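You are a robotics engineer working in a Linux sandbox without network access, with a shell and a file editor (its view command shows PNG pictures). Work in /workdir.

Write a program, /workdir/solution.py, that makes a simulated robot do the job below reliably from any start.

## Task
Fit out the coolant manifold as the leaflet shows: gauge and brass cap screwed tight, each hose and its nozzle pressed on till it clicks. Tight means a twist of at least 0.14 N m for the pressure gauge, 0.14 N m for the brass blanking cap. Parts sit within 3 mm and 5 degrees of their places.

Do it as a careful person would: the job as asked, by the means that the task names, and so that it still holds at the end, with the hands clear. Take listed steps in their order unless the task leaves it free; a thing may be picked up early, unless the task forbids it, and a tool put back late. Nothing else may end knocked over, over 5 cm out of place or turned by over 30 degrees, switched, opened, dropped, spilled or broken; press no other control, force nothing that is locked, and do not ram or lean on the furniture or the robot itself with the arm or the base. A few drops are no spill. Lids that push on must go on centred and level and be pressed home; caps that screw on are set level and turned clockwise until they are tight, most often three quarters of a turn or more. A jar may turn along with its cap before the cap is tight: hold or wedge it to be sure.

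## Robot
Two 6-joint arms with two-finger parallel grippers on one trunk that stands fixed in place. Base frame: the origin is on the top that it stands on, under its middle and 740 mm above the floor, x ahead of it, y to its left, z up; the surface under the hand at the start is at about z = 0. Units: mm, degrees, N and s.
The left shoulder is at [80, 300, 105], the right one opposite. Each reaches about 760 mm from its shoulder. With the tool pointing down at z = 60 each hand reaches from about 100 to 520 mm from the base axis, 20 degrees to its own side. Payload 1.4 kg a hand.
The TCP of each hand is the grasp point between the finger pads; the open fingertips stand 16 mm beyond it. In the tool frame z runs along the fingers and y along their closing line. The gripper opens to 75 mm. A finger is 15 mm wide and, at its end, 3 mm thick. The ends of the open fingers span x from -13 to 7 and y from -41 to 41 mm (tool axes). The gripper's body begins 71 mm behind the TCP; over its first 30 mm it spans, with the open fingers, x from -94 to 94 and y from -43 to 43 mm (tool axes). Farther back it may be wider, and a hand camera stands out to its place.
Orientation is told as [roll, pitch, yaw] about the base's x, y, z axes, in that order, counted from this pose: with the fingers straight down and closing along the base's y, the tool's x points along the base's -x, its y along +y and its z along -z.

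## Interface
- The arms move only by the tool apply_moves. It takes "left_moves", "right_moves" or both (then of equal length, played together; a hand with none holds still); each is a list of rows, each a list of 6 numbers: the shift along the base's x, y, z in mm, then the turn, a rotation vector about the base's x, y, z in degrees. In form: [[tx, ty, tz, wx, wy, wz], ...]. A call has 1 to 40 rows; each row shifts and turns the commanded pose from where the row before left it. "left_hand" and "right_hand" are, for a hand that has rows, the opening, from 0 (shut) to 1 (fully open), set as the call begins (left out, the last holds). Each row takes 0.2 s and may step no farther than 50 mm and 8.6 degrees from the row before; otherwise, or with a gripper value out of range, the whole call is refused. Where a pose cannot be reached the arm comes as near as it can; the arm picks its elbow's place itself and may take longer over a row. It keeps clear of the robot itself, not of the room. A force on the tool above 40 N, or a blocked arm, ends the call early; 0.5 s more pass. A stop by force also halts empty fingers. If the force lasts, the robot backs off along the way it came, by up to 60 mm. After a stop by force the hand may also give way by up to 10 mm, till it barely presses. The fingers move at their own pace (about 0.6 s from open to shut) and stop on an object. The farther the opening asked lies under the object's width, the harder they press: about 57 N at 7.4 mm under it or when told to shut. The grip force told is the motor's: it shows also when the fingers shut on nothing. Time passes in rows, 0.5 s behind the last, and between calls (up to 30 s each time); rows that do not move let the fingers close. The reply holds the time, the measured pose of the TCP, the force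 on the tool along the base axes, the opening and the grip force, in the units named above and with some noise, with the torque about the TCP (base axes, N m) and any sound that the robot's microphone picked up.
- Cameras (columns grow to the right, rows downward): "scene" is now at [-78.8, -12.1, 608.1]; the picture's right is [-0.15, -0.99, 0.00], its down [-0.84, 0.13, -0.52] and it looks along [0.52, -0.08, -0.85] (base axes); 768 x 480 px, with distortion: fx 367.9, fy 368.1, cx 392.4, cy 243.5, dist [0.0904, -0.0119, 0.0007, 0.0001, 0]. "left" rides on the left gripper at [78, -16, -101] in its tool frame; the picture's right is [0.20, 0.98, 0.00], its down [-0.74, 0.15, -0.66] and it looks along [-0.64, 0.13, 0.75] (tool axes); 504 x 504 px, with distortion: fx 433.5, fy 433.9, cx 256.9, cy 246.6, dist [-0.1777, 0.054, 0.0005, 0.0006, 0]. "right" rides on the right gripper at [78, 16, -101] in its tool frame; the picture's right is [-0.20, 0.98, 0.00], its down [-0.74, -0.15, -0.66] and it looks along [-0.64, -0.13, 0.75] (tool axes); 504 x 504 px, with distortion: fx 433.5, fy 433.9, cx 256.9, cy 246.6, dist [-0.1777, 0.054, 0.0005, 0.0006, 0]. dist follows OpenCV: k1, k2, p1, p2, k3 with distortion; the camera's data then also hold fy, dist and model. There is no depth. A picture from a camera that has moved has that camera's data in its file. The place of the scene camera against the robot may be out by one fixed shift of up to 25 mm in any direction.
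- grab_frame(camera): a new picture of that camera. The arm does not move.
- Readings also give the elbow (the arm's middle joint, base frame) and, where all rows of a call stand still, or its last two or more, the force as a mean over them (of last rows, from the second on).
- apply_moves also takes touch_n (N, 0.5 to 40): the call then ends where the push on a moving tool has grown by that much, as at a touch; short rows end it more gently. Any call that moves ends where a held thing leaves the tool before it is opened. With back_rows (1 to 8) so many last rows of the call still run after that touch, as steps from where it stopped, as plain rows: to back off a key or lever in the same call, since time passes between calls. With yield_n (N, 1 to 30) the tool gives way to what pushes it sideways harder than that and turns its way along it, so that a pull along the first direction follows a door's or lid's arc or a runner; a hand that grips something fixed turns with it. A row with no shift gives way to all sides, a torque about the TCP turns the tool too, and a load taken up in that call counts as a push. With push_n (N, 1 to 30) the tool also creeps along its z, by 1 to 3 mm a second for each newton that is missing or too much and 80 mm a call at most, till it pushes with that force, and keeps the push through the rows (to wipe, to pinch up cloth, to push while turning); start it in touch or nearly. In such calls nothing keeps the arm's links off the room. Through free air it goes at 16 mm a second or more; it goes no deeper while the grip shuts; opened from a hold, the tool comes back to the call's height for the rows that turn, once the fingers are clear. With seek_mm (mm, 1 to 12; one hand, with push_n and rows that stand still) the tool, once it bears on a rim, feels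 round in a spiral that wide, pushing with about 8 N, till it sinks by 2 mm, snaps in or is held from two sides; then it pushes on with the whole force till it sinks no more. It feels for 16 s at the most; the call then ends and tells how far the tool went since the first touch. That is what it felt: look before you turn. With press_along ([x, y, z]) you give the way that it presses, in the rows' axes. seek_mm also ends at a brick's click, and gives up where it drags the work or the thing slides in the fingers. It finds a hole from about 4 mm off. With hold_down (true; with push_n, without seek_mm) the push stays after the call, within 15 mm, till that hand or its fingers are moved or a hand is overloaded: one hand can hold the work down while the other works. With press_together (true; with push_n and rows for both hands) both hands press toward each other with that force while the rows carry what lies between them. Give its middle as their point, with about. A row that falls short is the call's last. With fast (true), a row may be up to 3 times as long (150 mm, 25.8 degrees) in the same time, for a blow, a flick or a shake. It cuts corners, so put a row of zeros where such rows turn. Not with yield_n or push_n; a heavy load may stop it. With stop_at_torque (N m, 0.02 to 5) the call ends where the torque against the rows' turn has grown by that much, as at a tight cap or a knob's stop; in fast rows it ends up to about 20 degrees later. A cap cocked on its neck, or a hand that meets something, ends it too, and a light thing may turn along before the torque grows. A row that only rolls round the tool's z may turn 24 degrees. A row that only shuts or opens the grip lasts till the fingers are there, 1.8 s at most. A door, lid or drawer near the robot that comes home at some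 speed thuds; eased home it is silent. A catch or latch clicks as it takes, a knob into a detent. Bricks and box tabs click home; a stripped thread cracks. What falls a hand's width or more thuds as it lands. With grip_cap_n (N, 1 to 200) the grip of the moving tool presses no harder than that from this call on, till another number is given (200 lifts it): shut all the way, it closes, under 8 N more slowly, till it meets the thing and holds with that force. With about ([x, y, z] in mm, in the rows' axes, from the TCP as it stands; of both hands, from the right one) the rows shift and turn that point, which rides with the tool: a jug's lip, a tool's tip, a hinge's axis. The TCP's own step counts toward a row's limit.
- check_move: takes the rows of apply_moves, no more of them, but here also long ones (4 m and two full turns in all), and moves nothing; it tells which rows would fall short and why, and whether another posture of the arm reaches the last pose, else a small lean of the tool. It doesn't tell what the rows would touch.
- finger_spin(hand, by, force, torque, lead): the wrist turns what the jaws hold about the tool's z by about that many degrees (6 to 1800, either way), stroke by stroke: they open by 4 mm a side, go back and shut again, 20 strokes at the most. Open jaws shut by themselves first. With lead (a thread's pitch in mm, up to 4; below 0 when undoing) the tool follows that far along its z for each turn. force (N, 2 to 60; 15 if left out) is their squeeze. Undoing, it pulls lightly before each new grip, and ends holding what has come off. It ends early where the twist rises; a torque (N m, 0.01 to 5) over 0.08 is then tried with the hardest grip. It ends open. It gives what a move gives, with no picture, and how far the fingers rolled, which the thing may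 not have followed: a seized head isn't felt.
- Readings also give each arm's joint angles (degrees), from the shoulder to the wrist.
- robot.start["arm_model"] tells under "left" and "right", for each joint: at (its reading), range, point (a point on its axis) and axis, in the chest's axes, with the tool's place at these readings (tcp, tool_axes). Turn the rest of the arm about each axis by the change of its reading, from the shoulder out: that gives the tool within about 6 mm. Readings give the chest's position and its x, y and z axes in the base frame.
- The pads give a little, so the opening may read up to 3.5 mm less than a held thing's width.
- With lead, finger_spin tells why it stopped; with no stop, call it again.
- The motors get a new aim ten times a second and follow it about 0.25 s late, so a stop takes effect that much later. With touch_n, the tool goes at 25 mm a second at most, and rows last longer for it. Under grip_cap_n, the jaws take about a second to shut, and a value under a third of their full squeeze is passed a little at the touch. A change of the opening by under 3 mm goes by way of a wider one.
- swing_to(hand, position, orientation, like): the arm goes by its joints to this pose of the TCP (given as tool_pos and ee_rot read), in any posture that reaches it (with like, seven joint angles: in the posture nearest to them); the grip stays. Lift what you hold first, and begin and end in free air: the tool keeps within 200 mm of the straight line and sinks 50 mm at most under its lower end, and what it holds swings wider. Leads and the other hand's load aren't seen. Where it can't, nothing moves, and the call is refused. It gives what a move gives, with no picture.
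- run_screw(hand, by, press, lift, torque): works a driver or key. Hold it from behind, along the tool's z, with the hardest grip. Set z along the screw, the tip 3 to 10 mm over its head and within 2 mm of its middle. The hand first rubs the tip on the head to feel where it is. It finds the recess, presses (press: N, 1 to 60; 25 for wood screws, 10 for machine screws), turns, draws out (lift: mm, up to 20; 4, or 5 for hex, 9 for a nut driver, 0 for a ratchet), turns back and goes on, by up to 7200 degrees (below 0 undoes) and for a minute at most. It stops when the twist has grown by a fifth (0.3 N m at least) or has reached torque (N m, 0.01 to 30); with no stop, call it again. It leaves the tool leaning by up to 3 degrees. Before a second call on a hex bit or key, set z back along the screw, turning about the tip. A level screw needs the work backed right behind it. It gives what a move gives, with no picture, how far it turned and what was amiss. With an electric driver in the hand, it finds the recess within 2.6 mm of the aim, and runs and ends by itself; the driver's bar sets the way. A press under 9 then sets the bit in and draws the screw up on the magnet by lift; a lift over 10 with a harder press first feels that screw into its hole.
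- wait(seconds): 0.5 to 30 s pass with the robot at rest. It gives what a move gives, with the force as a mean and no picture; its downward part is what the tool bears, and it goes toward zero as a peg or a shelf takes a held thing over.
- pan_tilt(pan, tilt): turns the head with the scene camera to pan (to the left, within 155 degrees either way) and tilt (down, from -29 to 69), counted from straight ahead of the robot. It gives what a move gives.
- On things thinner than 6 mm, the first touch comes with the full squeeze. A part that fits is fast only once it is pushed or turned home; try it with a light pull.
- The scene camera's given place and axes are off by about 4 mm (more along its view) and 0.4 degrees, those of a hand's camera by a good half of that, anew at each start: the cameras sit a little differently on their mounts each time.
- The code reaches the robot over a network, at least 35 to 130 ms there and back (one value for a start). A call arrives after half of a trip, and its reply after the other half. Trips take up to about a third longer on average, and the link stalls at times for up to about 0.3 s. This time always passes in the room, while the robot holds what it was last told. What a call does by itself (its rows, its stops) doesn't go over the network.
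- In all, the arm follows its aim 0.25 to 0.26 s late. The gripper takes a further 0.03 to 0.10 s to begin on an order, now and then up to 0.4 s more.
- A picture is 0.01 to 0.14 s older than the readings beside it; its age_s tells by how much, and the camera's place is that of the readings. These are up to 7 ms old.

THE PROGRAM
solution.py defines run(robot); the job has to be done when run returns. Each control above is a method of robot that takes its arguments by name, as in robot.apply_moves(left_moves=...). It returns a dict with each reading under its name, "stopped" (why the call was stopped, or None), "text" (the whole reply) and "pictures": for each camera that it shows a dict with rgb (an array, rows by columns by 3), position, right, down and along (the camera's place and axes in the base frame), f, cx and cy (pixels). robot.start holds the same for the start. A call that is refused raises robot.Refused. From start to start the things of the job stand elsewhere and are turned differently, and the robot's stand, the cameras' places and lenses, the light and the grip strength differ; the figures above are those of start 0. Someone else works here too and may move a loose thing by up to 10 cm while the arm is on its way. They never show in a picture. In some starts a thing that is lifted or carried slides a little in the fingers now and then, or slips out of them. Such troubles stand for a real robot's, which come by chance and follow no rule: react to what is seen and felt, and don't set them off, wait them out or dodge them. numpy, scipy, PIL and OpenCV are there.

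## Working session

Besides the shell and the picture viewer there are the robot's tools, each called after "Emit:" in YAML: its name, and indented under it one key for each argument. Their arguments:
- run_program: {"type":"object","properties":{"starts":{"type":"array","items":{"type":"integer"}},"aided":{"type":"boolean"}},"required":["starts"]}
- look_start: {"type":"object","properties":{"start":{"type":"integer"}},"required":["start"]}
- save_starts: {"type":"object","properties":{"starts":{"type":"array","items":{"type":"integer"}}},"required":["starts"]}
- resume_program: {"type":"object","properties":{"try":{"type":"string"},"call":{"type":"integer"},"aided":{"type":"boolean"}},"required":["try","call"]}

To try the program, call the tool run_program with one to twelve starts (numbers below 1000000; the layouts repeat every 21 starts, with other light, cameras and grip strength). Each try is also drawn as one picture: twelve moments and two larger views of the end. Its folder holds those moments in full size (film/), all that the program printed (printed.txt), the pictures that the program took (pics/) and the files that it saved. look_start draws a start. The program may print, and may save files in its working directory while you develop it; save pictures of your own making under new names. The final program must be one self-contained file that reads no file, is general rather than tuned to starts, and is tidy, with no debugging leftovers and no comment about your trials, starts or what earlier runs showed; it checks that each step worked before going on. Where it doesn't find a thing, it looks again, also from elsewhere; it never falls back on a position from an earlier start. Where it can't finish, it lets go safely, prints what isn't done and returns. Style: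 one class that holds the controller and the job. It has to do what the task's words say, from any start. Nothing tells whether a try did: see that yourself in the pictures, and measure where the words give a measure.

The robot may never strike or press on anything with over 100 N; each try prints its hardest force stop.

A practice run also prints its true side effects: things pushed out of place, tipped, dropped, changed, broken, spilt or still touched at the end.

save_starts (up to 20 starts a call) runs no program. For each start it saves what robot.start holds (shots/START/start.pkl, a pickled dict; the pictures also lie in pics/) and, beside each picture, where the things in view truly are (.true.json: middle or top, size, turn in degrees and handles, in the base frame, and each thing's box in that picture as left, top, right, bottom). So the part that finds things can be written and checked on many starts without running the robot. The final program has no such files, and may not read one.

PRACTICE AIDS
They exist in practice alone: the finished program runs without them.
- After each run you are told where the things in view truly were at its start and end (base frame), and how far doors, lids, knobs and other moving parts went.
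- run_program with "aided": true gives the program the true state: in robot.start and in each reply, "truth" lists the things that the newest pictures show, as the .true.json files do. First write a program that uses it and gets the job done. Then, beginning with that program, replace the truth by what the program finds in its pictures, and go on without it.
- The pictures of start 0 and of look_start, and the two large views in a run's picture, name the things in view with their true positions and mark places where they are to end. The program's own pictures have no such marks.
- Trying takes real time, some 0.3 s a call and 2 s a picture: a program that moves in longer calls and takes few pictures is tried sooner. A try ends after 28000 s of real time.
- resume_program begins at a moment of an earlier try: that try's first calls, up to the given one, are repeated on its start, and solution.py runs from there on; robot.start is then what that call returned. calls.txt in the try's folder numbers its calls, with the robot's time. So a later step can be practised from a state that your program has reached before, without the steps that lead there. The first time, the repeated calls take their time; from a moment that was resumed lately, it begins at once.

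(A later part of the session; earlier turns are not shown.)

```bash
cd /workdir; sed -n 1,300p dev/src/k_job.py
```

```text
    # ------------------------------------------------------------ keeping track of the loose parts

    def known(self, part):
        return next((thing for thing in self.loose if thing.sure and thing.part is part), None)

    def forget(self, *things):
        self.loose = [thing for thing in self.loose if not any(thing is gone for gone in things)]

    def note(self, found):
        """Takes in what a picture showed. A colour whose parts are all known leaves no room for guesses."""
        for new in sorted(found, key=lambda thing: -thing.score):
            rival = self.known(new.part)
            if new.sure and rival and apart(new, rival) > 25:
                min(new, rival, key=lambda thing: thing.score).sure = False
            near = [old for old in self.loose
                    if apart(new, old) < (15 if old.sure and new.sure and old is not rival else 25)]
            if all(new.sure and (old is rival or not old.sure or old.score < new.score) for old in near):
                new.looks = max([new.looks] + [old.looks for old in near], key=len)
                self.forget(*near)
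                self.loose.append(new)
        for parts in FAMILIES.values():
            if all(self.known(part) or self.is_fitted(part) for part in parts):
                self.forget(*(old for old in self.loose if not old.sure and old.part.colour == parts[0].colour))

    def survey(self, heading=0, pan=0):
        """Looks over the bench from the head. A part that is not where it was is no longer sure."""
        self.park(self.other(self.main))
        self.park(self.main, heading)
        self.turn_head(self.head + [pan, 0])
        view = self.scene_view()
        self.map_bench(view)
        found = self.parts_in(view, False)
        view.depth[manifold_mask(view, MANIFOLD_BLOCKS)] = 0
        for thing in self.loose:
            thing.looks = thing.looks * (not thing.sure)
            if thing.sure and in_sight(view, middle_of(thing) + 15 * circle(4)).all():
                thing.sure = any(apart(thing, new) < 30 for new in found)
        self.note(found)

    def look_at(self, point, earlier=(), towards=None):
        """Takes a close look at a point, past the things round it, and from a new side or the one asked for."""
        for arm in (self.main, self.other(self.main)):
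            joints, sight = self.viewpoints(arm, point, 180, 260)
            if len(joints):
                break
        else:
            raise Setback("no hand can look there")
        self.park(self.other(arm))
        if not arm.sights:
            self.learn_arm(arm)
            return self.look_at(point, earlier, towards)
        side = unit(sight * [1, 1, 0])
        cost = 6 * abs(unit(sight)[:, 2] + .72) + length(joints - self.joints(arm)) / 150
        cost += sum(3 * ramp(angle_between(side, before), 70, 0) for before in earlier)
        cost += 0 if towards is None else angle_between(side, towards) / 5
        blockers = [middle_of(thing) for thing in self.loose + self.fitted] + [[0, y, 0] for y in range(-120, 121, 40)]
        for offset in (np.array(blockers) - point) * [1, 1, 0]:
            cost += 2 * ramp(length(np.cross(side, offset)), 35, 15) * (20 < length(offset) < 85)
        order = np.argsort(cost)
        side = side[order[self.travel(arm, joints[order])]]
        view = self.hand_view(arm)
        self.map_bench(view, True)
        view.side, view.found = side, self.parts_in(view, True)
        return view

    def inspect(self, thing):
        """Looks at a thing closely; it is forgotten if nothing like it shows there."""
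        earlier, thing.looks = thing.looks, thing.looks + [Z]
        view = self.look_at(middle_of(thing), earlier)
        alike = [new for new in view.found if apart(new, thing) < 45]
        if alike or in_sight(view, middle_of(thing)[None]).all():
            self.forget(thing)
        for new in alike:
            new.looks = earlier + [view.side]
        self.note(view.found)

    def hiding_places(self):
        """Where a part may be that the head does not see: by the arm's foot, behind the manifold, anywhere."""
        by_foot = sorted(self.main.stand[:3, 3] * [1, 1, 0] + 110 * circle(5), key=length)
        rest = [(x, y, 0) for x in (-80, 160, -200) for y in (-100, 100, -240, 240)]
        return np.array([*by_foot[:3], *((50, y, 0) for y in (-140, 0, 140)), *by_foot[3:], *rest]) + 15 * Z

    def search_seat(self, part):
        """A part that slipped from the fingers may have stayed on its seat, where it is not yet fast."""
        if not part.base or self.is_fitted(part.base):
            views = [self.look_at(part.seat + 15 * Z, towards=turn(angle * Z) @ X) for angle in (30, -30)]
            share, pose = self.presence(seated(part), views)
            if share > .6:
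                self.loose.append(standing(part, part.seat))
                self.loose[-1].pose, self.loose[-1].stands, self.loose[-1].looks = shifted(pose, 4 * Z), False, [Z]

    def search_at(self, place):
        self.note(self.look_at(place).found)

    def locate(self, part):
        """Finds a part, and has a fresh close look at it and at whatever is only guessed at nearby."""
        self.survey()
        places = [(self.search_at, place) for place in self.hiding_places()]
        searches = [(self.survey, 50), (self.survey, -50), *places[:6], (self.search_seat, part),
                    (self.survey, 0, 45), (self.survey, 0, -45), *places[6:]]
        for _ in range(60):
            thing = self.known(part)
            if thing:
                ends = np.array([middle_of(thing), part.seat])[:, :2]
                doubts = [other for other in self.loose if not other.looks and (
                    other is thing or not other.sure and length(ends - middle_of(other)[:2]).min() < 110)]
                if not doubts:
                    return thing
            else:
                doubts = [guess for guess in self.loose
                          if not guess.sure and guess.part.colour == part.colour and len(guess.looks) < 3]
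            with suppress(Setback):
                if doubts:
                    self.inspect(min(doubts, key=lambda it: (len(it.looks), it.part is not part, -it.match)))
                elif searches:
                    search, *arguments = searches.pop(0)
                    search(*arguments)
                else:
                    break
        raise Setback("it is not to be found")

    # ------------------------------------------------------------ choosing how to take and to put

    def strain(self, arm, poses, opening):
        """What each series of tool poses costs in closeness to things and to the joints' ends."""
        joints = joints_for(arm, poses)
        room = joint_room(arm, joints).min(-1)
        cost = np.full(room.shape, np.inf)
        usable = (room > 3) & (abs(np.diff(joints, axis=-2)) < 60).all((-1, -2))
        if usable.any():
            gaps = self.gaps(arm, joints[usable], hand_balls(arm, opening) * [1, 1, 1, 1.15]).min(-2)
            clash = np.maximum(.5 - gaps[:, 1:], 0).sum(-1)
            cost[usable] = (12 * ramp(gaps[:, 0], 5, -5) ** 2 + 3 * ramp(gaps[:, 1], 5, 0) ** 2
                            + 12 * (ramp(gaps[:, 2:], 16, 0) ** 3).sum(-1) + 3 * ramp(room[usable], 20, 0) ** 2
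                            + BARRED * (clash > 0) + 4 * clash)
            sight = moved(poses[usable][:, 3], ball_chain(arm.mount[:3, 3], PINCH, 6, 12)[2:9])
            cost[usable] += sum(3 * ramp(part_gap(sight, thing), 6, -4) for thing in self.loose + self.fitted)
        return cost

    def takings(self, arm, thing, leans, heights):
        """Grips on a part and their costs: the best of each side and lean, narrowed down in a few rounds."""
        part = thing.part
        low, high = np.array([[-200, leans[0], heights[0], -4], [200, leans[1], heights[1], 4]])
        tried = self.random.uniform(low, high, (6000, 4))
        for spread in (1, .5, 0):
            heading, lean, height, short = tried.T
            short = np.maximum(short, 0)
            grips = frame(tool_rotation(heading, lean), np.outer(height, Z)) @ frame(position=-PINCH - np.outer(short, Z))
            tools = thing.pose @ grips
            likely = np.flatnonzero((tools[:, 2, 2] < -.45) & (abs(tools[:, 2, 1]) < .26)
                                    & (joint_room(arm, joints_for(arm, tools)) > 3))[:400]
            cost = (((lean - 28 * (not part.threaded)) / 22) ** 2).clip(max=6) + .3 * short + 40 * tools[:, 2, 1] ** 2
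            cost = cost[likely] + self.strain(arm, way_in(part, thing.pose, grips[likely], lifted), opening_for(part))
            order = np.argsort(cost)
            kinds = np.round(tried[likely[order], :2] / [25, 12])
            order = order[np.sort(np.unique(kinds, axis=0, return_index=True)[1])[:40]]
            if not spread or not len(order):
                break
            tried = np.tile(tried[likely[order]], (20, 1))
            tried[len(order):] += self.random.normal(0, spread, tried[len(order):].shape) * [8, 5, 3, 2]
            tried = tried.clip(low, high)
        order = order[cost[order] < BARRED]
        return grips[likely[order]], cost[order]

    def seatings(self, arm, part, grips):
        """The part's poses on its seat, and what each of them costs with each grip."""
        poses = frame(turn(np.outer(TURNS, Z)), part.seat)
        return poses, self.strain(arm, way_in(part, poses, grips[:, None], raised), opening_for(part))

    def restings(self, arm, part, grip, spot):
        """The part's poses on a spot of the bench, and their costs: standing, nearly so, or at worst lying."""
        tilts = np.array([[0, 15, -15, 90, -90]]).T
        rotations = (turn(np.outer(TURNS[::2], Z)) @ turn(tilts * unit(grip[:3, 1] * [1, 1, 0]))[:, None]).reshape(-1, 3, 3)
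        axes, (radii, heights) = rotations[:, :, 2], part.profile.T
        lowest = (axes[:, 2:] * heights - length(axes[:, :2])[:, None] * radii).min(1)
        poses = frame(rotations, spot - axes * [1, 1, 0] * part.height / 2 - np.outer(lowest, Z))
        crosswise = length(np.cross(axes, unit(spot - self.main.stand[:3, 3]))) * (axes[:, 2] < .5)
        cost = np.interp(angle_between(axes, Z), [0, 15, 90], [0, 5, 15]) + 5 * crosswise
        return poses, cost + self.strain(arm, way_in(part, poses, grip, raised), opening_for(part))

    def stroke(self, arm, part, grip):
        """The longest clear clockwise turn of the hand over the part's nipple, as its first and last angle."""
        free = self.seatings(arm, part, grip[None])[1][0] < 9
        runs = np.array([np.cumprod(np.roll(free, -i)).sum() for i in range(len(free))])
        last = TURNS[runs.argmax()]
        return last + (runs.max() - 1) * (TURNS[1] - TURNS[0]), last

    @contextmanager
    def at_turn_of(self, thing):
        """Has the bench and the manifold as they will be when it is this part's turn."""
        loose, fitted = self.loose, self.fitted
        earlier = list(takewhile(lambda part: part is not thing.part, PARTS))
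        self.fitted = fitted + [seated(part) for part in earlier if not self.is_fitted(part)]
        self.loose = [thing] + [other for other in loose if not other.sure
                                or other.part is not thing.part and not self.is_fitted(other.part)]
        try:
            yield
        finally:
            self.loose, self.fitted = loose, fitted

    def direct(self, thing):
        """The grips with which the main arm can take a part straight to its seat, and the least cost."""
        part = thing.part
        if part.threaded and thing.pose[2, 2] < .99:
            return [], BARRED
        with self.at_turn_of(thing):
            grips, cost = self.takings(self.main, thing, (0, 0) if part.threaded else (-60, 66), part.hold)
            if len(grips) and part.threaded:
                cost += BARRED * (np.subtract(*self.stroke(self.main, part, grips[0])) < 40)
            elif len(grips):
                cost += self.seatings(self.main, part, grips)[1].min(1)
        return best_first(grips, cost), cost.min(initial=BARRED)

    def free_spots(self, place):
        """A few bare spots of the bench where the main arm works well, not far from a place."""
        spots = self.random.uniform([-300, -350, 0], [200, 350, 0], (2000, 3))
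        reach = length((spots - self.main.stand[:3, 3])[:, :2])
        room = np.min([on_map(self.clutter[LOW], spots), on_map(self.clutter[BULKY], spots) - 60,
                       on_map(self.clutter[TALL], spots) - 90, length(np.maximum(abs(spots) - [60, 145, 0], 0)),
                       *(length((spots - middle_of(other))[:, :2]) - 25 for other in self.loose)], 0)
        cost = 300 * ramp(room, 70, 30) + 3 * np.maximum(abs(reach - 270) - 80, 0) + length(spots - place) / 3
        cost += 1e4 * (room < 25)
        for _ in range(4):
            spot = spots[cost.argmin()]
            cost += 1e4 * (length(spots - spot) < 60)
            yield spot

    def removal(self, thing, limit):
        """A way to put a part on a handier spot that costs less than the limit; or None."""
        part, best = thing.part, None
        spots = [(spot, self.direct(standing(part, spot))[1]) for spot in self.free_spots(middle_of(thing))]
        holds = [part.hold] + [(part.height - 9, part.height - 4)] * (part.colour == "orange")
        for arm in (self.main, self.other(self.main)):
            for heights in holds:
                grips, cost = self.takings(arm, thing, (-180, 180) if thing.pose[2, 2] < .9 else (-60, 66), heights)
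                for spot, onward in spots if len(grips) else ():
                    total = cost[:16] + [self.restings(arm, part, grip, spot)[1].min() for grip in grips[:16]]
                    if total.min() + onward < limit:
                        limit = total.min() + onward - 3
                        best = Bag(arm=arm, thing=thing, grips=best_first(grips[:16], total), spot=spot)
            limit -= 15 * bool(best)
        return best

    # ------------------------------------------------------------ handling

    def sight_again(self, arm, thing, near):
        """Looks at the part ahead of the fingers, and gives its pose as the arm's readings have it."""
        view = self.hand_view(arm)
        self.veil_known(view, self.fitted + self.loose, thing)
        family = next(name for name, parts in FAMILIES.items() if parts[0].colour == thing.part.colour)
        again = Bag(**vars(thing))
        fit_resting(view, again, (14, 9, 6, 4, 3, 2))
        grade(view, evidence_for(view, family), again, 1)
        if again.share + again.match < 1.3 and not near:
            allowed = length(floor_of(view, middle_of(thing)[2]) - middle_of(thing)) < 45
            found = find_parts(view, family, [thing.part], allowed, True)
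            again = max([again] + found, key=lambda it: it.share + it.match)
        if again.share + again.match < 1.05:
            raise Setback("it is not where it was")
        axis = again.pose[:3, 2]
        if axis @ thing.pose[:3, 2] < .85:
            raise Setback("it lies otherwise than it seemed")
        thing.pose = frame(swing(thing.pose[:3, 2], axis) @ thing.pose[:3, :3], again.pose[:3, 3])
        return inverse(view.drift) @ thing.pose

    def grasp(self, arm, thing, grips):
        """Closes the fingers on a part with the first of these grips that can be reached."""
        part = thing.part
        self.park(self.other(arm))
        self.act(arm, STILL[:1], opening_for(part))
        grip = grips[self.travel(arm, joints_for(arm, way_in(part, thing.pose, grips, lifted)))]
        for near, back in enumerate((16, 0)):
            pose = thing.pose if self.is_fitted(part) else self.sight_again(arm, thing, near)
            goal = pose @ grip @ frame(position=-back * Z)
            if self.glide(arm, goal, 8, touch_n=9) and length((self.tool(arm) - goal)[:3, 3]) > 5:
                raise Setback("the fingers met something")
            self.settle(arm, goal, 1)
        self.act(arm, STILL[:1], 0)
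        narrowest = 2 * np.interp(carry(grip, [PINCH])[0, 2] + 5, *part.profile.T[::-1])
        if not max(narrowest - 5, SHUT) < self.opening(arm) < 2 * part.radius + 2.5:
            raise Setback("the fingers did not close on it")
        arm.held = Bag(part=part, pose=inverse(grip), spread=(1.5, .7, 1.5, .5, .6 if thing.stands else 4, .5))

    def pick(self, arm, thing, grips):
        self.grasp(arm, thing, grips)
        self.forget(thing)
        goal = lifted(self.tool(arm))
        self.glide(arm, shifted(self.tool(arm), 15 * Z), 8)
        self.glide(arm, goal, 8, 2)
        self.check_hold(arm, self.hand_view(arm))

    def check_hold(self, arm, view):
        """Sees how the part sits between the fingers, in which it may have slid or turned."""
        held, part = arm.held, arm.held.part
        if self.opening(arm) < SHUT:
            arm.held = None
            raise Setback("it slipped out of the fingers")
        own = Bag(**{**vars(view), "pose": true_mount(arm, arm.calibration), "depth": view.depth.copy()})
        alike = [moved(inverse(view.tool) @ other.pose, part_balls(other.part) + [0, 0, 0, 2])
```

```bash
cd /workdir; sed -n 300,580p dev/src/k_job.py; cat dev/dbg.py
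```

```text
        alike = [moved(inverse(view.tool) @ other.pose, part_balls(other.part) + [0, 0, 0, 2])
                 for other in self.loose + self.fitted if other.sure and other.part.colour == part.colour]
        veil(own, np.vstack([hand_balls(arm, self.opening(arm)), *alike]))
        own.depth[(own.depth < FAR) | manifold_mask(view, SPIGOT_BLOCKS * (part.colour == "orange"))] = 0
        steady = fit_part(own, part, held.pose, held.spread, (7, 4, 3, 2, 2))
        pinch = frame(position=PINCH)
        slips = nudged(pinch, SLIPS) @ inverse(pinch) @ held.pose
        slid = max((fit_part(own, part, pose, (4, 1, 4, 1, 6, 1), (10, 6, 4, 3, 2, 2)) for pose in slips),
                   key=lambda fit: fit.good)
        held.pose, held.spread = (slid if slid.good > 1.2 * steady.good + 5 else steady).pose, np.full(6, .1)

    def bring(self, arm, poses):
        """Carries the held part over the first of these poses that can be reached, and gives that pose."""
        tools = poses @ inverse(arm.held.pose)
        return poses[self.travel(arm, joints_for(arm, np.stack([raised(tools), tools], 1)))]

    def line_up(self, arm, gap):
        """Brings the held part upright to this gap above what it goes on, by eye."""
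        part = arm.held.part
        for attempt in range(4):
            view = self.hand_view(arm)
            self.check_hold(arm, view)
            seat = part.seat
            if part.base:
                base = next(thing for thing in self.fitted if thing.part is part.base)
                self.veil_known(view, self.fitted, base)
                fit = fit_part(view, base.part, base.pose, (2, 2, 1, .7, .7, .7))
                if fit.share > .6:
                    seat = carry(fit.pose, [part.seat - base.part.seat])[0]
            now = view.tool @ arm.held.pose
            wanted = aligned(now, Z, seat + (OVERLAP + gap) * Z)
            if length(step_between(now, wanted) * [1, 1, .4, .5, .5, .5]) < 1.3:
                break
            goal = inverse(view.drift) @ wanted @ inverse(arm.held.pose)
            self.glide(arm, goal, 8)
            self.settle(arm, goal)
        return seat - (view.drift @ self.tool(arm) - self.tool(arm))[:3, 3]

    def foot(self, arm):
        return (self.tool(arm) @ arm.held.pose)[:3, 3]

    def ease(self, arm, axis=Z):
        """Takes the strain off the held part and puts its axis right, for the arm bends as it presses."""
        for _ in range(7):
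            now, force = self.tool(arm) @ arm.held.pose, self.force(arm)
            if length(force) < 3 and angle_between(now[:3, 2], axis) < .8:
                break
            goal = aligned(now, axis, now[:3, 3] + .8 * force * (length(force) > 2)) @ inverse(arm.held.pose)
            self.glide(arm, goal, 8, 2)

    def let_go(self, arm, axis=Z):
        """Opens, and draws the fingers back the way they point."""
        part, grip = arm.held.part, inverse(arm.held.pose)
        self.ease(arm, axis)
        self.act(arm, STILL[:1], opening_for(part))
        arm.held = None
        self.glide(arm, self.tool(arm) @ frame(position=-standoff(part, grip) * Z), 8, 2)

    def set_down(self, arm, spot):
        part = arm.held.part
        pose = self.bring(arm, best_first(*self.restings(arm, part, inverse(arm.held.pose), spot)))
        self.check_hold(arm, self.hand_view(arm))
        goal = aligned(self.tool(arm) @ arm.held.pose, pose[:3, 2], pose[:3, 3] + 7 * Z) @ inverse(arm.held.pose)
        if not self.glide(arm, goal, 8, touch_n=8):
            self.settle(arm, goal, 1.5)
        self.act(arm, STILL[:10], push_n=3, press_along=DOWN)
        thing = standing(part, self.foot(arm) * [1, 1, 0])
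        if pose[2, 2] < .5:
            thing.pose, thing.stands = pose, False
        self.loose.append(thing)
        self.let_go(arm, pose[:3, 2])

    def press_on(self, arm):
        part = arm.held.part
        poses, cost = self.seatings(arm, part, inverse(arm.held.pose)[None])
        self.bring(arm, best_first(poses, cost[0]))
        for attempt in range(4):
            seat = self.line_up(arm, 3)
            self.act(arm, STILL[:15], push_n=15 + 2 * attempt, press_along=DOWN, **({"seek_mm": 4} if attempt > 1 else {}))
            if "snap" in self.reading["text"]:
                return
            self.ease(arm)
            self.glide(arm, shifted(self.tool(arm), 12 * Z), 8, 2)
        raise Setback("it does not click")

    def twist(self, arm, goal, angle, **options):
        """Turns the tool clockwise about the upright through the held part's seat, and sinks with the thread."""
        part = arm.held.part
        angles = np.linspace(0, angle, 2 + int(abs(angle) / 15))[1:]
        about = frame(position=part.seat)
        poses = about @ frame(turn(np.outer(-angles, Z)), np.outer(-angles * PITCH / 360, Z)) @ inverse(about) @ goal
        joints = joints_for(arm, np.concatenate([goal[None], poses]))
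        return self.act(arm, self.rows_along(arm, joints[1:] - joints[0] + self.joints(arm)), **options)

    def screw_on(self, arm):
        part = arm.held.part
        first, last = self.stroke(arm, part, inverse(arm.held.pose))
        first = min(first, last + 170)
        self.bring(arm, frame(turn(np.outer(np.arange(first, last + 20, -10), Z)), part.seat))
        for attempt in range(4):
            seat = self.line_up(arm, 2)
            self.act(arm, STILL[:12], push_n=5, press_along=DOWN, **({"seek_mm": 4} if attempt > 1 else {}))
            if self.foot(arm)[2] < seat[2] + 6.2:
                break
            self.ease(arm)
            self.glide(arm, shifted(self.tool(arm), 10 * Z), 8, 2)
        else:
            raise Setback("it does not go on its nipple")
        grip, turned, slow = inverse(arm.held.pose), 0, 0

        def angle():
            """The part's turn on its seat, as the grip gives it, near the stroke."""
            now = (self.tool(arm) @ arm.held.pose)[:2, 0]
            return (np.degrees(np.arctan2(now[1], now[0])) - last + 90) % 360 + last - 90

        while turned < 1600:
            before = angle()
            if before < last + 4:
                self.ease(arm)
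                self.act(arm, STILL[:1], opening_for(part))
                self.twist(arm, self.tool(arm), before - first)
                height = max(4.5 - turned * PITCH / 360, 0)
                self.settle(arm, frame(turn(first * Z), seat + height * Z) @ grip, 1)
                self.act(arm, STILL[:1], 0)
                continue
            if slow:
                self.twist(arm, self.tool(arm), 3)
                self.act(arm, STILL[:2])
                torque = self.reading[arm.side + "_moment"][2]
                if torque > TIGHT:
                    return
                slow = 6 if torque > .1 else slow - 1
            else:
                push = dict(push_n=4, press_along=DOWN) if turned < 60 else {}
                slow = 6 * bool(self.twist(arm, self.tool(arm), before - last, stop_at_torque=.14, **push))
            turned += max(before - angle(), 1)
        raise Setback("it does not get tight")

    # ------------------------------------------------------------ checking the work

    def fills(self, view, thing, poses):
        """For each pose of a part on the manifold: the pixels with its colour, and all its pixels in sight."""
        self.veil_known(view, self.fitted + self.loose, thing)
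        view.depth[view.depth > length(middle_of(thing) - view.pose[:3, 3])] = FAR
        shown = (view.depth == FAR).astype(np.float32)
        images = shown * view.maps[thing.part.colour], shown
        masks = [silhouette(view, thing.part, pose, 1) for pose in poses]
        return np.array([[(patch(image, corner, mask.shape) * mask).sum() for mask, corner in masks] for image in images])

    def presence(self, thing, views):
        """How fully a part's seat shows its colour, and the pose that explains that best.

        The first is nan where the pictures do not tell, as with brass on brass.
        """
        poses = frame(turn(LEANS if thing.part.base else LEANS[:1]), thing.part.seat)
        coloured, shown = sum(self.fills(view, thing, poses) for view in views)
        best = np.argmax(2 * coloured - shown)
        return coloured[best] / shown[best] if shown[best] > 200 and thing.part is not CAP else np.nan, poses[best]

    def axis_of(self, thing, views):
        """A nozzle's axis. Each picture tells only how it leans across the line of sight."""
        normals = list(.15 * thing.pose[:3, :2].T)
        for view in views:
            self.fills(view, thing, [])
            fit = fit_part(view, thing.part, thing.pose, (2, 2, 2, 5, 5, 5))
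            if fit.share > .6 and fit.good > 30:
                normals.append(unit(np.cross(thing.part.seat - view.pose[:3, 3], fit.pose[:3, 2])))
        normals = np.array(normals)
        return unit(np.r_[np.linalg.lstsq(normals[:, :2], -normals[:, 2], rcond=None)[0], 1])

    def review(self):
        """Looks at the work from three sides; notes which parts have come off and how the nozzles lean."""
        self.act(self.main, STILL[:1], 75)
        views = [self.look_at(115 * Z, towards=turn(angle * Z) @ X) for angle in (45, 0, -45)]
        for thing in list(self.fitted):
            share, thing.pose = self.presence(thing, views)
            if share < .35:
                self.fitted = [other for other in self.fitted if thing.part.name not in
                               (other.part.name, other.part.base and other.part.base.name)]
            elif thing.part.base:
                thing.pose = frame(swing(Z, self.axis_of(thing, views)), thing.part.seat)
        return True

    def leaning(self):
        return [thing for thing in self.fitted if angle_between(thing.pose[:3, 2], Z) > 3]

    def straighten(self, thing):
        """Stands a nozzle upright on its ball, and presses it home again."""
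        self.grasp(self.main, thing, self.takings(self.main, thing, (0, 66), thing.part.hold)[0])
        self.ease(self.main)
        self.act(self.main, STILL[:10], push_n=12, press_along=DOWN)
        self.let_go(self.main)
        thing.pose = seated(thing.part).pose

    # ------------------------------------------------------------ the whole job

    def fetch(self, part):
        """Finds a part and the grips that take it to its seat; first moves it, or what is in the way, if need be."""
        for tries_left in range(4, -1, -1):
            thing = self.locate(part)
            grips, cost = self.direct(thing)
            move = self.removal(thing, cost - 8) if cost > 15 and tries_left else None
            if not move and len(grips):
                return thing, grips
            ends = np.array([middle_of(thing), part.seat])
            for other in sorted(self.loose, key=lambda it: length(ends - middle_of(it)).min()):
                if not move and other.sure and other is not thing and length(ends - middle_of(other)).min() < 130:
                    move = self.removal(other, BARRED)
            if not move:
                break
            if not move.arm.sights:
                self.learn_arm(move.arm)
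                continue
            self.pick(move.arm, move.thing, move.grips)
            self.set_down(move.arm, move.spot)
        raise Setback("no hand can get at it")

    def fit(self, part):
        """Takes a part from the bench to its seat, and sees that it stays there."""
        arm, thing = self.main, seated(part)
        self.pick(arm, *self.fetch(part))
        (self.screw_on if part.threaded else self.press_on)(arm)
        self.fitted.append(thing)
        self.let_go(arm)
        if self.presence(thing, [self.hand_view(arm)])[0] < .25:
            self.fitted.pop()
            raise Setback("it did not stay on")

    def recover(self):
        """After a setback: nothing stays in the fingers, and they come clear."""
        for arm in self.arms:
            for spot in self.free_spots(self.tool(arm)[:3, 3]):
                with suppress(*self.troubles):
                    if arm.held and self.opening(arm) > SHUT and not self.is_fitted(arm.held.part):
                        self.set_down(arm, spot)
            held, arm.held = arm.held, None
            with suppress(*self.troubles):
                if self.tool(arm)[2, 3] < 200:
                    self.act(arm, STILL[:1], opening_for(held.part) if held else max(self.opening(arm), 30))
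                    self.glide(arm, self.tool(arm) @ frame(position=-40 * Z), 8, 2)

    def attempt(self, step, *arguments):
        """Does a step; if it fails, says why and makes the hands ready to go on."""
        try:
            return step(*arguments)
        except self.troubles as trouble:
            print(f"Setback in {step.__name__}: {trouble}")
            self.recover()

    def assemble(self, tries):
        """Fits what is missing, in the leaflet's order. Hoses hem the arm in, so later parts are first put handy."""
        for index, part in enumerate(PARTS):
            if part is LONG_HOSE and not self.is_fitted(part):
                for later in PARTS[index + 1:]:
                    if not self.is_fitted(later):
                        self.attempt(self.fetch, later) or self.attempt(self.fetch, later)
            for _ in range(tries):
                if not self.is_fitted(part) and (not part.base or self.is_fitted(part.base)):
                    self.attempt(self.fit, part)

    def work(self):
        if self.attempt(self.begin):
            for tries in (6, 3, 1, 0, 0):
                self.assemble(tries)
                for thing in self.leaning():
                    self.attempt(self.straighten, thing)
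                if self.attempt(self.review) and len(self.fitted) == len(PARTS) and not self.leaning():
                    break
            for arm in self.arms:
                self.attempt(self.park, arm)
        faults = [part.name + " not fitted" for part in PARTS if not self.is_fitted(part)]
        faults += [thing.part.name + " not upright" for thing in self.leaning()]
        print("Not done: " + ", ".join(faults) if faults else "The manifold is fitted out.")


def run(robot):
    Job(robot).work()
import pickle,sys,time,os,traceback,zlib
import sol
from sol import *
np.set_printoptions(precision=1,suppress=True,linewidth=220)
class Spy:
    def __init__(s,robot):
        s.r=robot; s.start=robot.start; s.Refused=robot.Refused; s.n=0; s.truth={}; s.job=None; s.f=open('log.txt','w'); s.note(robot.start); s.t0=time.time()
    def note(s,r):
        for t in r.get('truth',[]): s.truth[t['name']]=t
    def log(s,*a): print(*a,file=s.f,flush=True)
    def __getattr__(s,name):
        def call(**k):
            r=getattr(s.r,name)(**k); s.n+=1; s.note(r)
            if name=='grab_frame': s.picture=r['pictures'][k['camera']]; s.seen=r.get('truth',[])
            elif name=='check_move':
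                if 'short' in r['text']: s.log(s.n,'check',r['text'][:200].replace('\n',' '))
            elif name=='apply_moves':
                a=s.job.arms['right_moves' in k]; side=a.side; s.job.reading=r; T=s.job.tool(a)
                extra=[l for l in r['text'].split('\n') if not l.startswith(('left_','right_','chest','time_s','head')) and 'joints allow' not in l and l]
                opts={x:(np.round(y,2).tolist()) for x,y in k.items() if 'moves' not in x}
                s.log(' ',s.n,side[0],len(k[side+'_moves']),opts or '','t',r['time_s'],'p',T[:3,3],*(('up',np.degrees((T@a.held.pose)[:2,2])) if a.held else ()),'F',s.job.force(a),'M',r[side+'_moment'],'o',r[side+'_opening'],r[side+'_gripper_force'],[e[:70] for e in extra] or '')
            return r
        return call
FIT_PART=sol.fit_part
def brief(t):
    m=middle_of(t); return f"{t.part.name[:4].upper() if t.sure else t.part.name[:4]}{'' if t.stands else '~%d'%angle_between(t.pose[:3,2],Z)}{'^' if t.stands and t.pose[2,3]>7 else ''}({m[0]:.0f},{m[1]:.0f}|{t.score:.1f})"
def gr(g): return 'lean %.0f h %.0f'%(angle_between(g[:3,2],-Z)*np.sign(-g[2,0]),carry(g,[PINCH])[0,2])
class DebugJob(Job):
    def __init__(s,robot):
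        s.spy=Spy(robot); s.spy.job=s; super().__init__(s.spy); s.views=[]; s.log=s.spy.log; s.mode=None; sol.fit_part=s.spy_fit
    def keep(s,v,kind,**k):
        p=dict(s.spy.picture); p['rgb']=cv2.imencode('.png',p['rgb'])[1]
        s.views.append(dict(p=p,pose=v.pose,robot=v.robot,kind=kind,n=s.spy.n,truth=s.spy.seen,alltruth=dict(s.spy.truth),toworld=s.toworld(s.main),view=v.__dict__.setdefault('notes',[]),**k))
    def toworld(s,arm): return shifted(arm.stand,arm.calibration[FOOT])@inverse(arm.root)
    def scene_view(s):
        v=super().scene_view()
        if v: s.keep(v,'scene'); s.log(s.spy.n,'scene',len(s.views)-1)
        return v
    def hand_view(s,arm):
        c=arm.calibration.copy(); v=super().hand_view(arm)
        q=s.joints(arm); pred=true_tool(arm,q,c)@true_mount(arm,c)
        s.log(s.spy.n,'view',len(s.views),arm.side,'placed' if v.placed else '-',step_between(pred,v.pose) if v.placed else '')
        s.keep(v,arm.side,tool=v.tool,opening=s.opening(arm),q=q,placed=v.placed,tag=getattr(s,'tag',None)); return v
    def note(s,found):
        super().note(found); s.log('   found',' '.join(brief(t) for t in found)); s.log('   loose',' '.join(brief(t) for t in s.loose))
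    def locate(s,part):
        s.log('==== LOCATE',part.name); s.state(f'st{s.spy.n}.pkl'); return super().locate(part)
    def direct(s,thing):
        t0=time.time(); r=super().direct(thing)
        s.log('DIRECT' if any(thing is t for t in s.loose) else '   spot',brief(thing),len(r[0]),'cost %.1f'%r[1],gr(r[0][0]) if len(r[0]) else '','%.1fs'%(time.time()-t0)); return r
    def removal(s,thing,limit):
        t0=time.time(); r=super().removal(thing,limit)
        s.log('REMOVAL',brief(thing),*((r.arm.side,len(r.grips),gr(r.grips[0]),'to',r.spot) if r else ('none',)),'%.1fs'%(time.time()-t0)); return r
    def grasp(s,arm,thing,grips):
        super().grasp(arm,thing,grips); s.log('   grasped',gr(inverse(arm.held.pose)))
    def set_down(s,arm,spot):
        p=arm.held.part; super().set_down(arm,spot); s.log('SET DOWN',brief(s.loose[-1]))
    def stroke(s,*a):
        r=super().stroke(*a); s.main.held and s.log('   stroke',r); return r
    def check_hold(s,arm,view):
        before=arm.held.pose; s.mode='hand'; s.fits=[]
        try: super().check_hold(arm,view)
        finally: s.mode=None
        f,own=next(x for x in s.fits if x[0].pose is arm.held.pose); eye=carry(inverse(f.pose),[own.pose[:3,3]])[0]; b=max(s.fits[1:],key=lambda x:x[0].good)[0]
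        view.notes.append((project(own,carry(f.pose,part_edges(arm.held.part,eye)[0][3][:,:3])),f.matches[:,3:5]))
        s.log('   hold' if f is s.fits[0][0] else '   SLID',s.fits[0][0].good,'%.2f'%s.fits[0][0].share,b.good,step_between(before,b.pose)[[0,2,4]],step_between(before,arm.held.pose)[[0,2,4]],'foot',(view.tool@arm.held.pose)[:3,3],s.truly(arm.held.part))
    def truly(s,part):
        t=s.spy.truth.get(NAMES[part.name]); return ('true',t['centre'],t['tilt'],t['yaw']) if t else ''
    def sight_again(s,arm,thing,near):
        before=thing.pose; s.mode='again'
        try: r=super().sight_again(arm,thing,near)
        finally: s.mode=None
        s.log('   again',step_between(before,thing.pose),thing.pose[:3,3]); return r
    def line_up(s,*a):
        s.mode='base'; r=super().line_up(*a); s.mode=None; return r
    def presence(s,thing,views):
        r=super().presence(thing,views); s.log('PRESENT' if not r[0]<.5 else 'GONE',thing.part.name,len(views),'%.2f'%r[0],np.degrees(r[1][:2,2]),s.truly(thing.part)); return r
    def axis_of(s,thing,views):
        s.mode='axis'; s.fits=[]; r=super().axis_of(thing,views); s.mode=None
        for f,v in s.fits:
            s.log('   axisfit',f.good,'%.2f'%f.share,f.pose[:3,3]-thing.part.seat,np.degrees(f.pose[:2,2]))
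            v.notes.append((project(v,carry(f.pose,part_edges(thing.part,carry(inverse(f.pose),[v.pose[:3,3]])[0])[0][3][:,:3])),f.matches[:,3:5]))
        s.log('AXIS',thing.part.name,np.degrees(r[:2]),s.truly(thing.part)); return r
    def screw_on(s,arm):
        s.turned=0; super().screw_on(arm); s.log('TIGHT turned',round(s.turned),'foot',s.foot(arm),s.reading[arm.side+'_moment'])
    def twist(s,arm,goal,angle,**k):
        a=s.tool(arm); r=super().twist(arm,goal,angle,**k)
        if angle>0: s.turned+=(-step_between(a,s.tool(arm))[5]+90)%360-90
        return r
    def recover(s):
        e=sys.exc_info()[1]; s.log('SETBACK',repr(e) if isinstance(e,Setback) else traceback.format_exc()); s.state(f'st{s.spy.n}.pkl'); super().recover()
    def spy_fit(s,view,part,pose,*a,**k):
        f=FIT_PART(view,part,pose,*a,**k)
        if s.mode in('hand','axis'): s.fits.append((f,view))
        elif s.mode or s.main.held:
            eye=carry(inverse(f.pose),[view.pose[:3,3]])[0]
            view.notes.append((project(view,carry(f.pose,part_edges(part,eye)[0][3][:,:3])),f.matches[:,3:5]))
            if s.mode!='again': s.log('   fit',s.mode,part.name[:5],f.good,'%.2f'%f.share,step_between(pose,f.pose))
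        return f
    def save(s):
        pickle.dump(s.views,open('views.pkl','wb')); s.log('real time',round(time.time()-s.spy.t0),'cpu',round(time.process_time()),'MB',__import__('resource').getrusage(0).ru_maxrss//1024)
    def state(s,name):
        d={k:v for k,v in s.__dict__.items() if k not in('spy','robot','views','log','reading','troubles','fits','begin')}
        pickle.dump(d,open(name,'wb')); s.log('STATE',name,'call',s.spy.n)
    def restore(s,name):
        s.__dict__.update(pickle.load(open(name,'rb')))
        s.__dict__.pop('begin',None); isinstance(s.__dict__.get('leaning'),list) and s.__dict__.pop('leaning')
        for t in s.loose+s.fitted+[a.held for a in s.arms if a.held]: t.part=next((p for p in PARTS if p.name==t.part.name),t.part)
def load(run):
    import glob
    V=pickle.load(open((glob.glob(f'/workdir/runs/{run}/views.pkl')+glob.glob(f'/workdir/runs/{run}*/views.pkl'))[0],'rb'))
    return V
def view_of(d):
    p=dict(d['p']); p['rgb']=cv2.imdecode(p['rgb'],1); v=make_view(p,d['pose']); v.robot=d['robot']; return v
def image(v,flip=False):
    im=(np.clip(v.rgb/220,0,1)**.8*255).astype(np.uint8)[...,::-1].copy(); return im[::-1,::-1].copy() if flip else im
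NAMES={p.name:n for p,n in zip(PARTS,["pressure gauge","brass blanking cap","long coolant hose","medium coolant hose","short coolant hose","needle nozzle","shower nozzle","wide nozzle"])}

DATA=[f'020_start{i}' for i in range(1,11)]+[f'021_start{i}' for i in range(11,21) if i!=14]
def crop(v,point,half,size,flip=False):
    c=project(v,np.array([point],float))[0]; h=half*v.lens[0,0]/length(v.pose[:3,3]-point); k=size/2/h*(-1 if flip else 1)
    A=np.array([[k,0,size/2-k*c[0]],[0,k,size/2-k*c[1]]]); return cv2.warpAffine(image(v),A,(size,size),flags=cv2.INTER_CUBIC),A

def debug_run(robot,state=None,then=None):
    j=DebugJob(robot)
    try:
        if state: j.restore(state); j.begin=lambda:True
        (then or DebugJob.work)(j)
    except Exception: j.log(traceback.format_exc()); print(traceback.format_exc()[-600:])
    j.save()

def offline(run,state):
    """A job as it stood at a state of a run, both arms parked, on a kinematic stand-in."""
    from fake import Fake
    k=int(run.split('start')[1])%21; j=DebugJob(Fake(k)); j.log=j.spy.log=lambda *a:print(*a)
    for a in j.arms:
        T=a.root@forward(a,PARKED)[0]; j.spy.r.r[a.side+'_tool_pos']=T[:3,3]; j.spy.r.r[a.side+'_ee_rot']=Rotation.from_matrix(T[:3,:3]@TOOL_DOWN).as_euler('xyz',degrees=True)
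    j.reading=j.spy.r.r; j.restore(f'/workdir/runs/{run}/{state}.pkl'); j.state=lambda n:None; return j
```

```bash
cd /workdir; cat solution.py; cat dev/build.sh dev/sum.sh dev/t26.py dev/vw.py dev/fake.py; sh dev/build.sh
```

```text
import sys; sys.path.insert(0,'/workdir/dev')
from dbg import *
def run(robot): debug_run(robot)
cd /workdir; cat dev/src/[a-z]_*.py > dev/sol.py
# sum.sh RUN : short account of each try of a run
for d in /workdir/runs/$1*; do echo "#### $(basename $d) $(tail -1 $d/log.txt) slid $(grep -c SLID $d/log.txt)"; grep -h "SETBACK\|GONE\|Error\|REMOVAL\|leant\|force" $d/log.txt | sed "s/('true', //; s/ nozzle//; s/SETBACK Setback//; s/ t [0-9].* o / /" | cut -c1-130 | uniq -c | head -${2:-14}; grep -h "TIGHT" $d/log.txt | cut -d' ' -f3 | xargs echo turned; grep -h AXIS $d/log.txt | sed "s/('true', //; s/ nozzle//; s/AXIS //; s/\.0//g; s/, -*[0-9]*)$//" | tail -3 | xargs -d'\n' echo; tail -1 $d/printed.txt; done
from dbg import *
def show(run,st,parts,unfit=()):
    j=offline(run,st); j.fitted=[t for t in j.fitted if t.part not in unfit] if 0 else [t for t in j.fitted if not any(t.part is u for u in unfit)]
    print('#####',run,st,[t.part.name[:4] for t in j.fitted],[brief(t) for t in j.loose])
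    for p in parts:
        t=j.known(p); g,c=j.direct(t)
        if c>15: j.removal(t,c-8)
if __name__=='__main__':
    show('025_start2','st713',[NEEDLE,WIDE])
    show('025_start2','st713',[NEEDLE,WIDE],[LONG_HOSE,MEDIUM_HOSE,SHORT_HOSE,SHOWER])
"""vw.py RUN k1 k2 ... [-full]: views with the fits drawn in"""
from dbg import *
def draw(d,size=500,full=False,label=''):
    v=view_of(d); im=image(v); N=d['view'] if not full else d['view']
    hand=d['kind']!='scene'
    if N and not full:
        P=np.vstack([n[0] for n in N]); P=P[((P>0)&(P<504)).all(1)]; c=(P.min(0)+P.max(0))/2; h=max(np.ptp(P,axis=0).max()/2+15,60)
    else: c=np.array(im.shape[1::-1])/2; h=c.max()
    k=size/2/h*(-1 if hand else 1); A=np.array([[k,0,size/2-k*c[0]],[0,k,size/2-k*c[1]]])
    im=cv2.warpAffine(im,A,(size,size),flags=cv2.INTER_CUBIC if abs(k)>1 else cv2.INTER_AREA)
    for model,found in N[-2:]:
        for x in model@A[:,:2].T+A[:,2]: cv2.circle(im,tuple((x*4).round().astype(int)),4,(0,255,0),-1,cv2.LINE_AA,2)
        for x in found@A[:,:2].T+A[:,2]: cv2.circle(im,tuple((x*4).round().astype(int)),4,(255,0,255),-1,cv2.LINE_AA,2)
    cv2.putText(im,label,(4,18),0,.6,(0,255,255),2); return im
if __name__=='__main__':
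    a=[x for x in sys.argv[1:] if x[0]!='-']; full='-full' in sys.argv; ims=[]
    for x in a:
        if not x.isdigit() or len(x)==3 and x[0]=='0': V=load(x); continue
        ims.append(draw(V[int(x)],500 if len(a)<8 else 380,full,x))
    n=3 if len(a)<8 else 4
    while len(ims)%n and len(ims)>n: ims.append(0*ims[0])
    cv2.imwrite('/workdir/tmp/m.png',np.vstack([np.hstack(ims[i:i+n]) for i in range(0,len(ims),n)]))
from dbg import *
class Fake:
    """Kinematic stand-in: moves exactly, shows a stored scene picture."""
    class Refused(Exception): pass
    def __init__(s,k,scene=None):
        s.start=pickle.load(open(f'/workdir/shots/{k}/start.pkl','rb')); s.r=dict(s.start); s.r['stopped']=None; s.r['text']=''; s.scene=scene
        s.mount={a:inverse(read_pose(s.r,a))@read_camera(s.start['pictures'][a]) for a in('left','right')}
    def apply_moves(s,**k):
        s.r=dict(s.r)
        for a in('left','right'):
            T=read_pose(s.r,a)
            for row in k.get(a+'_moves',[]):
                row=np.array(row); assert length(row[:3])<=50 and (length(row[3:])<=8.6 or 0),row; T=nudged(T,row)
            s.r[a+'_tool_pos']=T[:3,3]; s.r[a+'_ee_rot']=Rotation.from_matrix(T[:3,:3]@TOOL_DOWN).as_euler('xyz',degrees=True)
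            if a+'_hand' in k: s.r[a+'_opening']=k[a+'_hand']*75
        return s.r
    def check_move(s,**k): return dict(text='every row is in reach')
    def grab_frame(s,camera):
        p=dict(s.scene or s.start['pictures'][camera]) if camera=='scene' else dict(s.start['pictures'][camera])
        if camera!='scene':
            C=read_pose(s.r,camera)@s.mount[camera]; p.update(position=C[:3,3],right=C[:3,0],down=C[:3,1],along=C[:3,2])
        return dict(pictures={camera:p})
```

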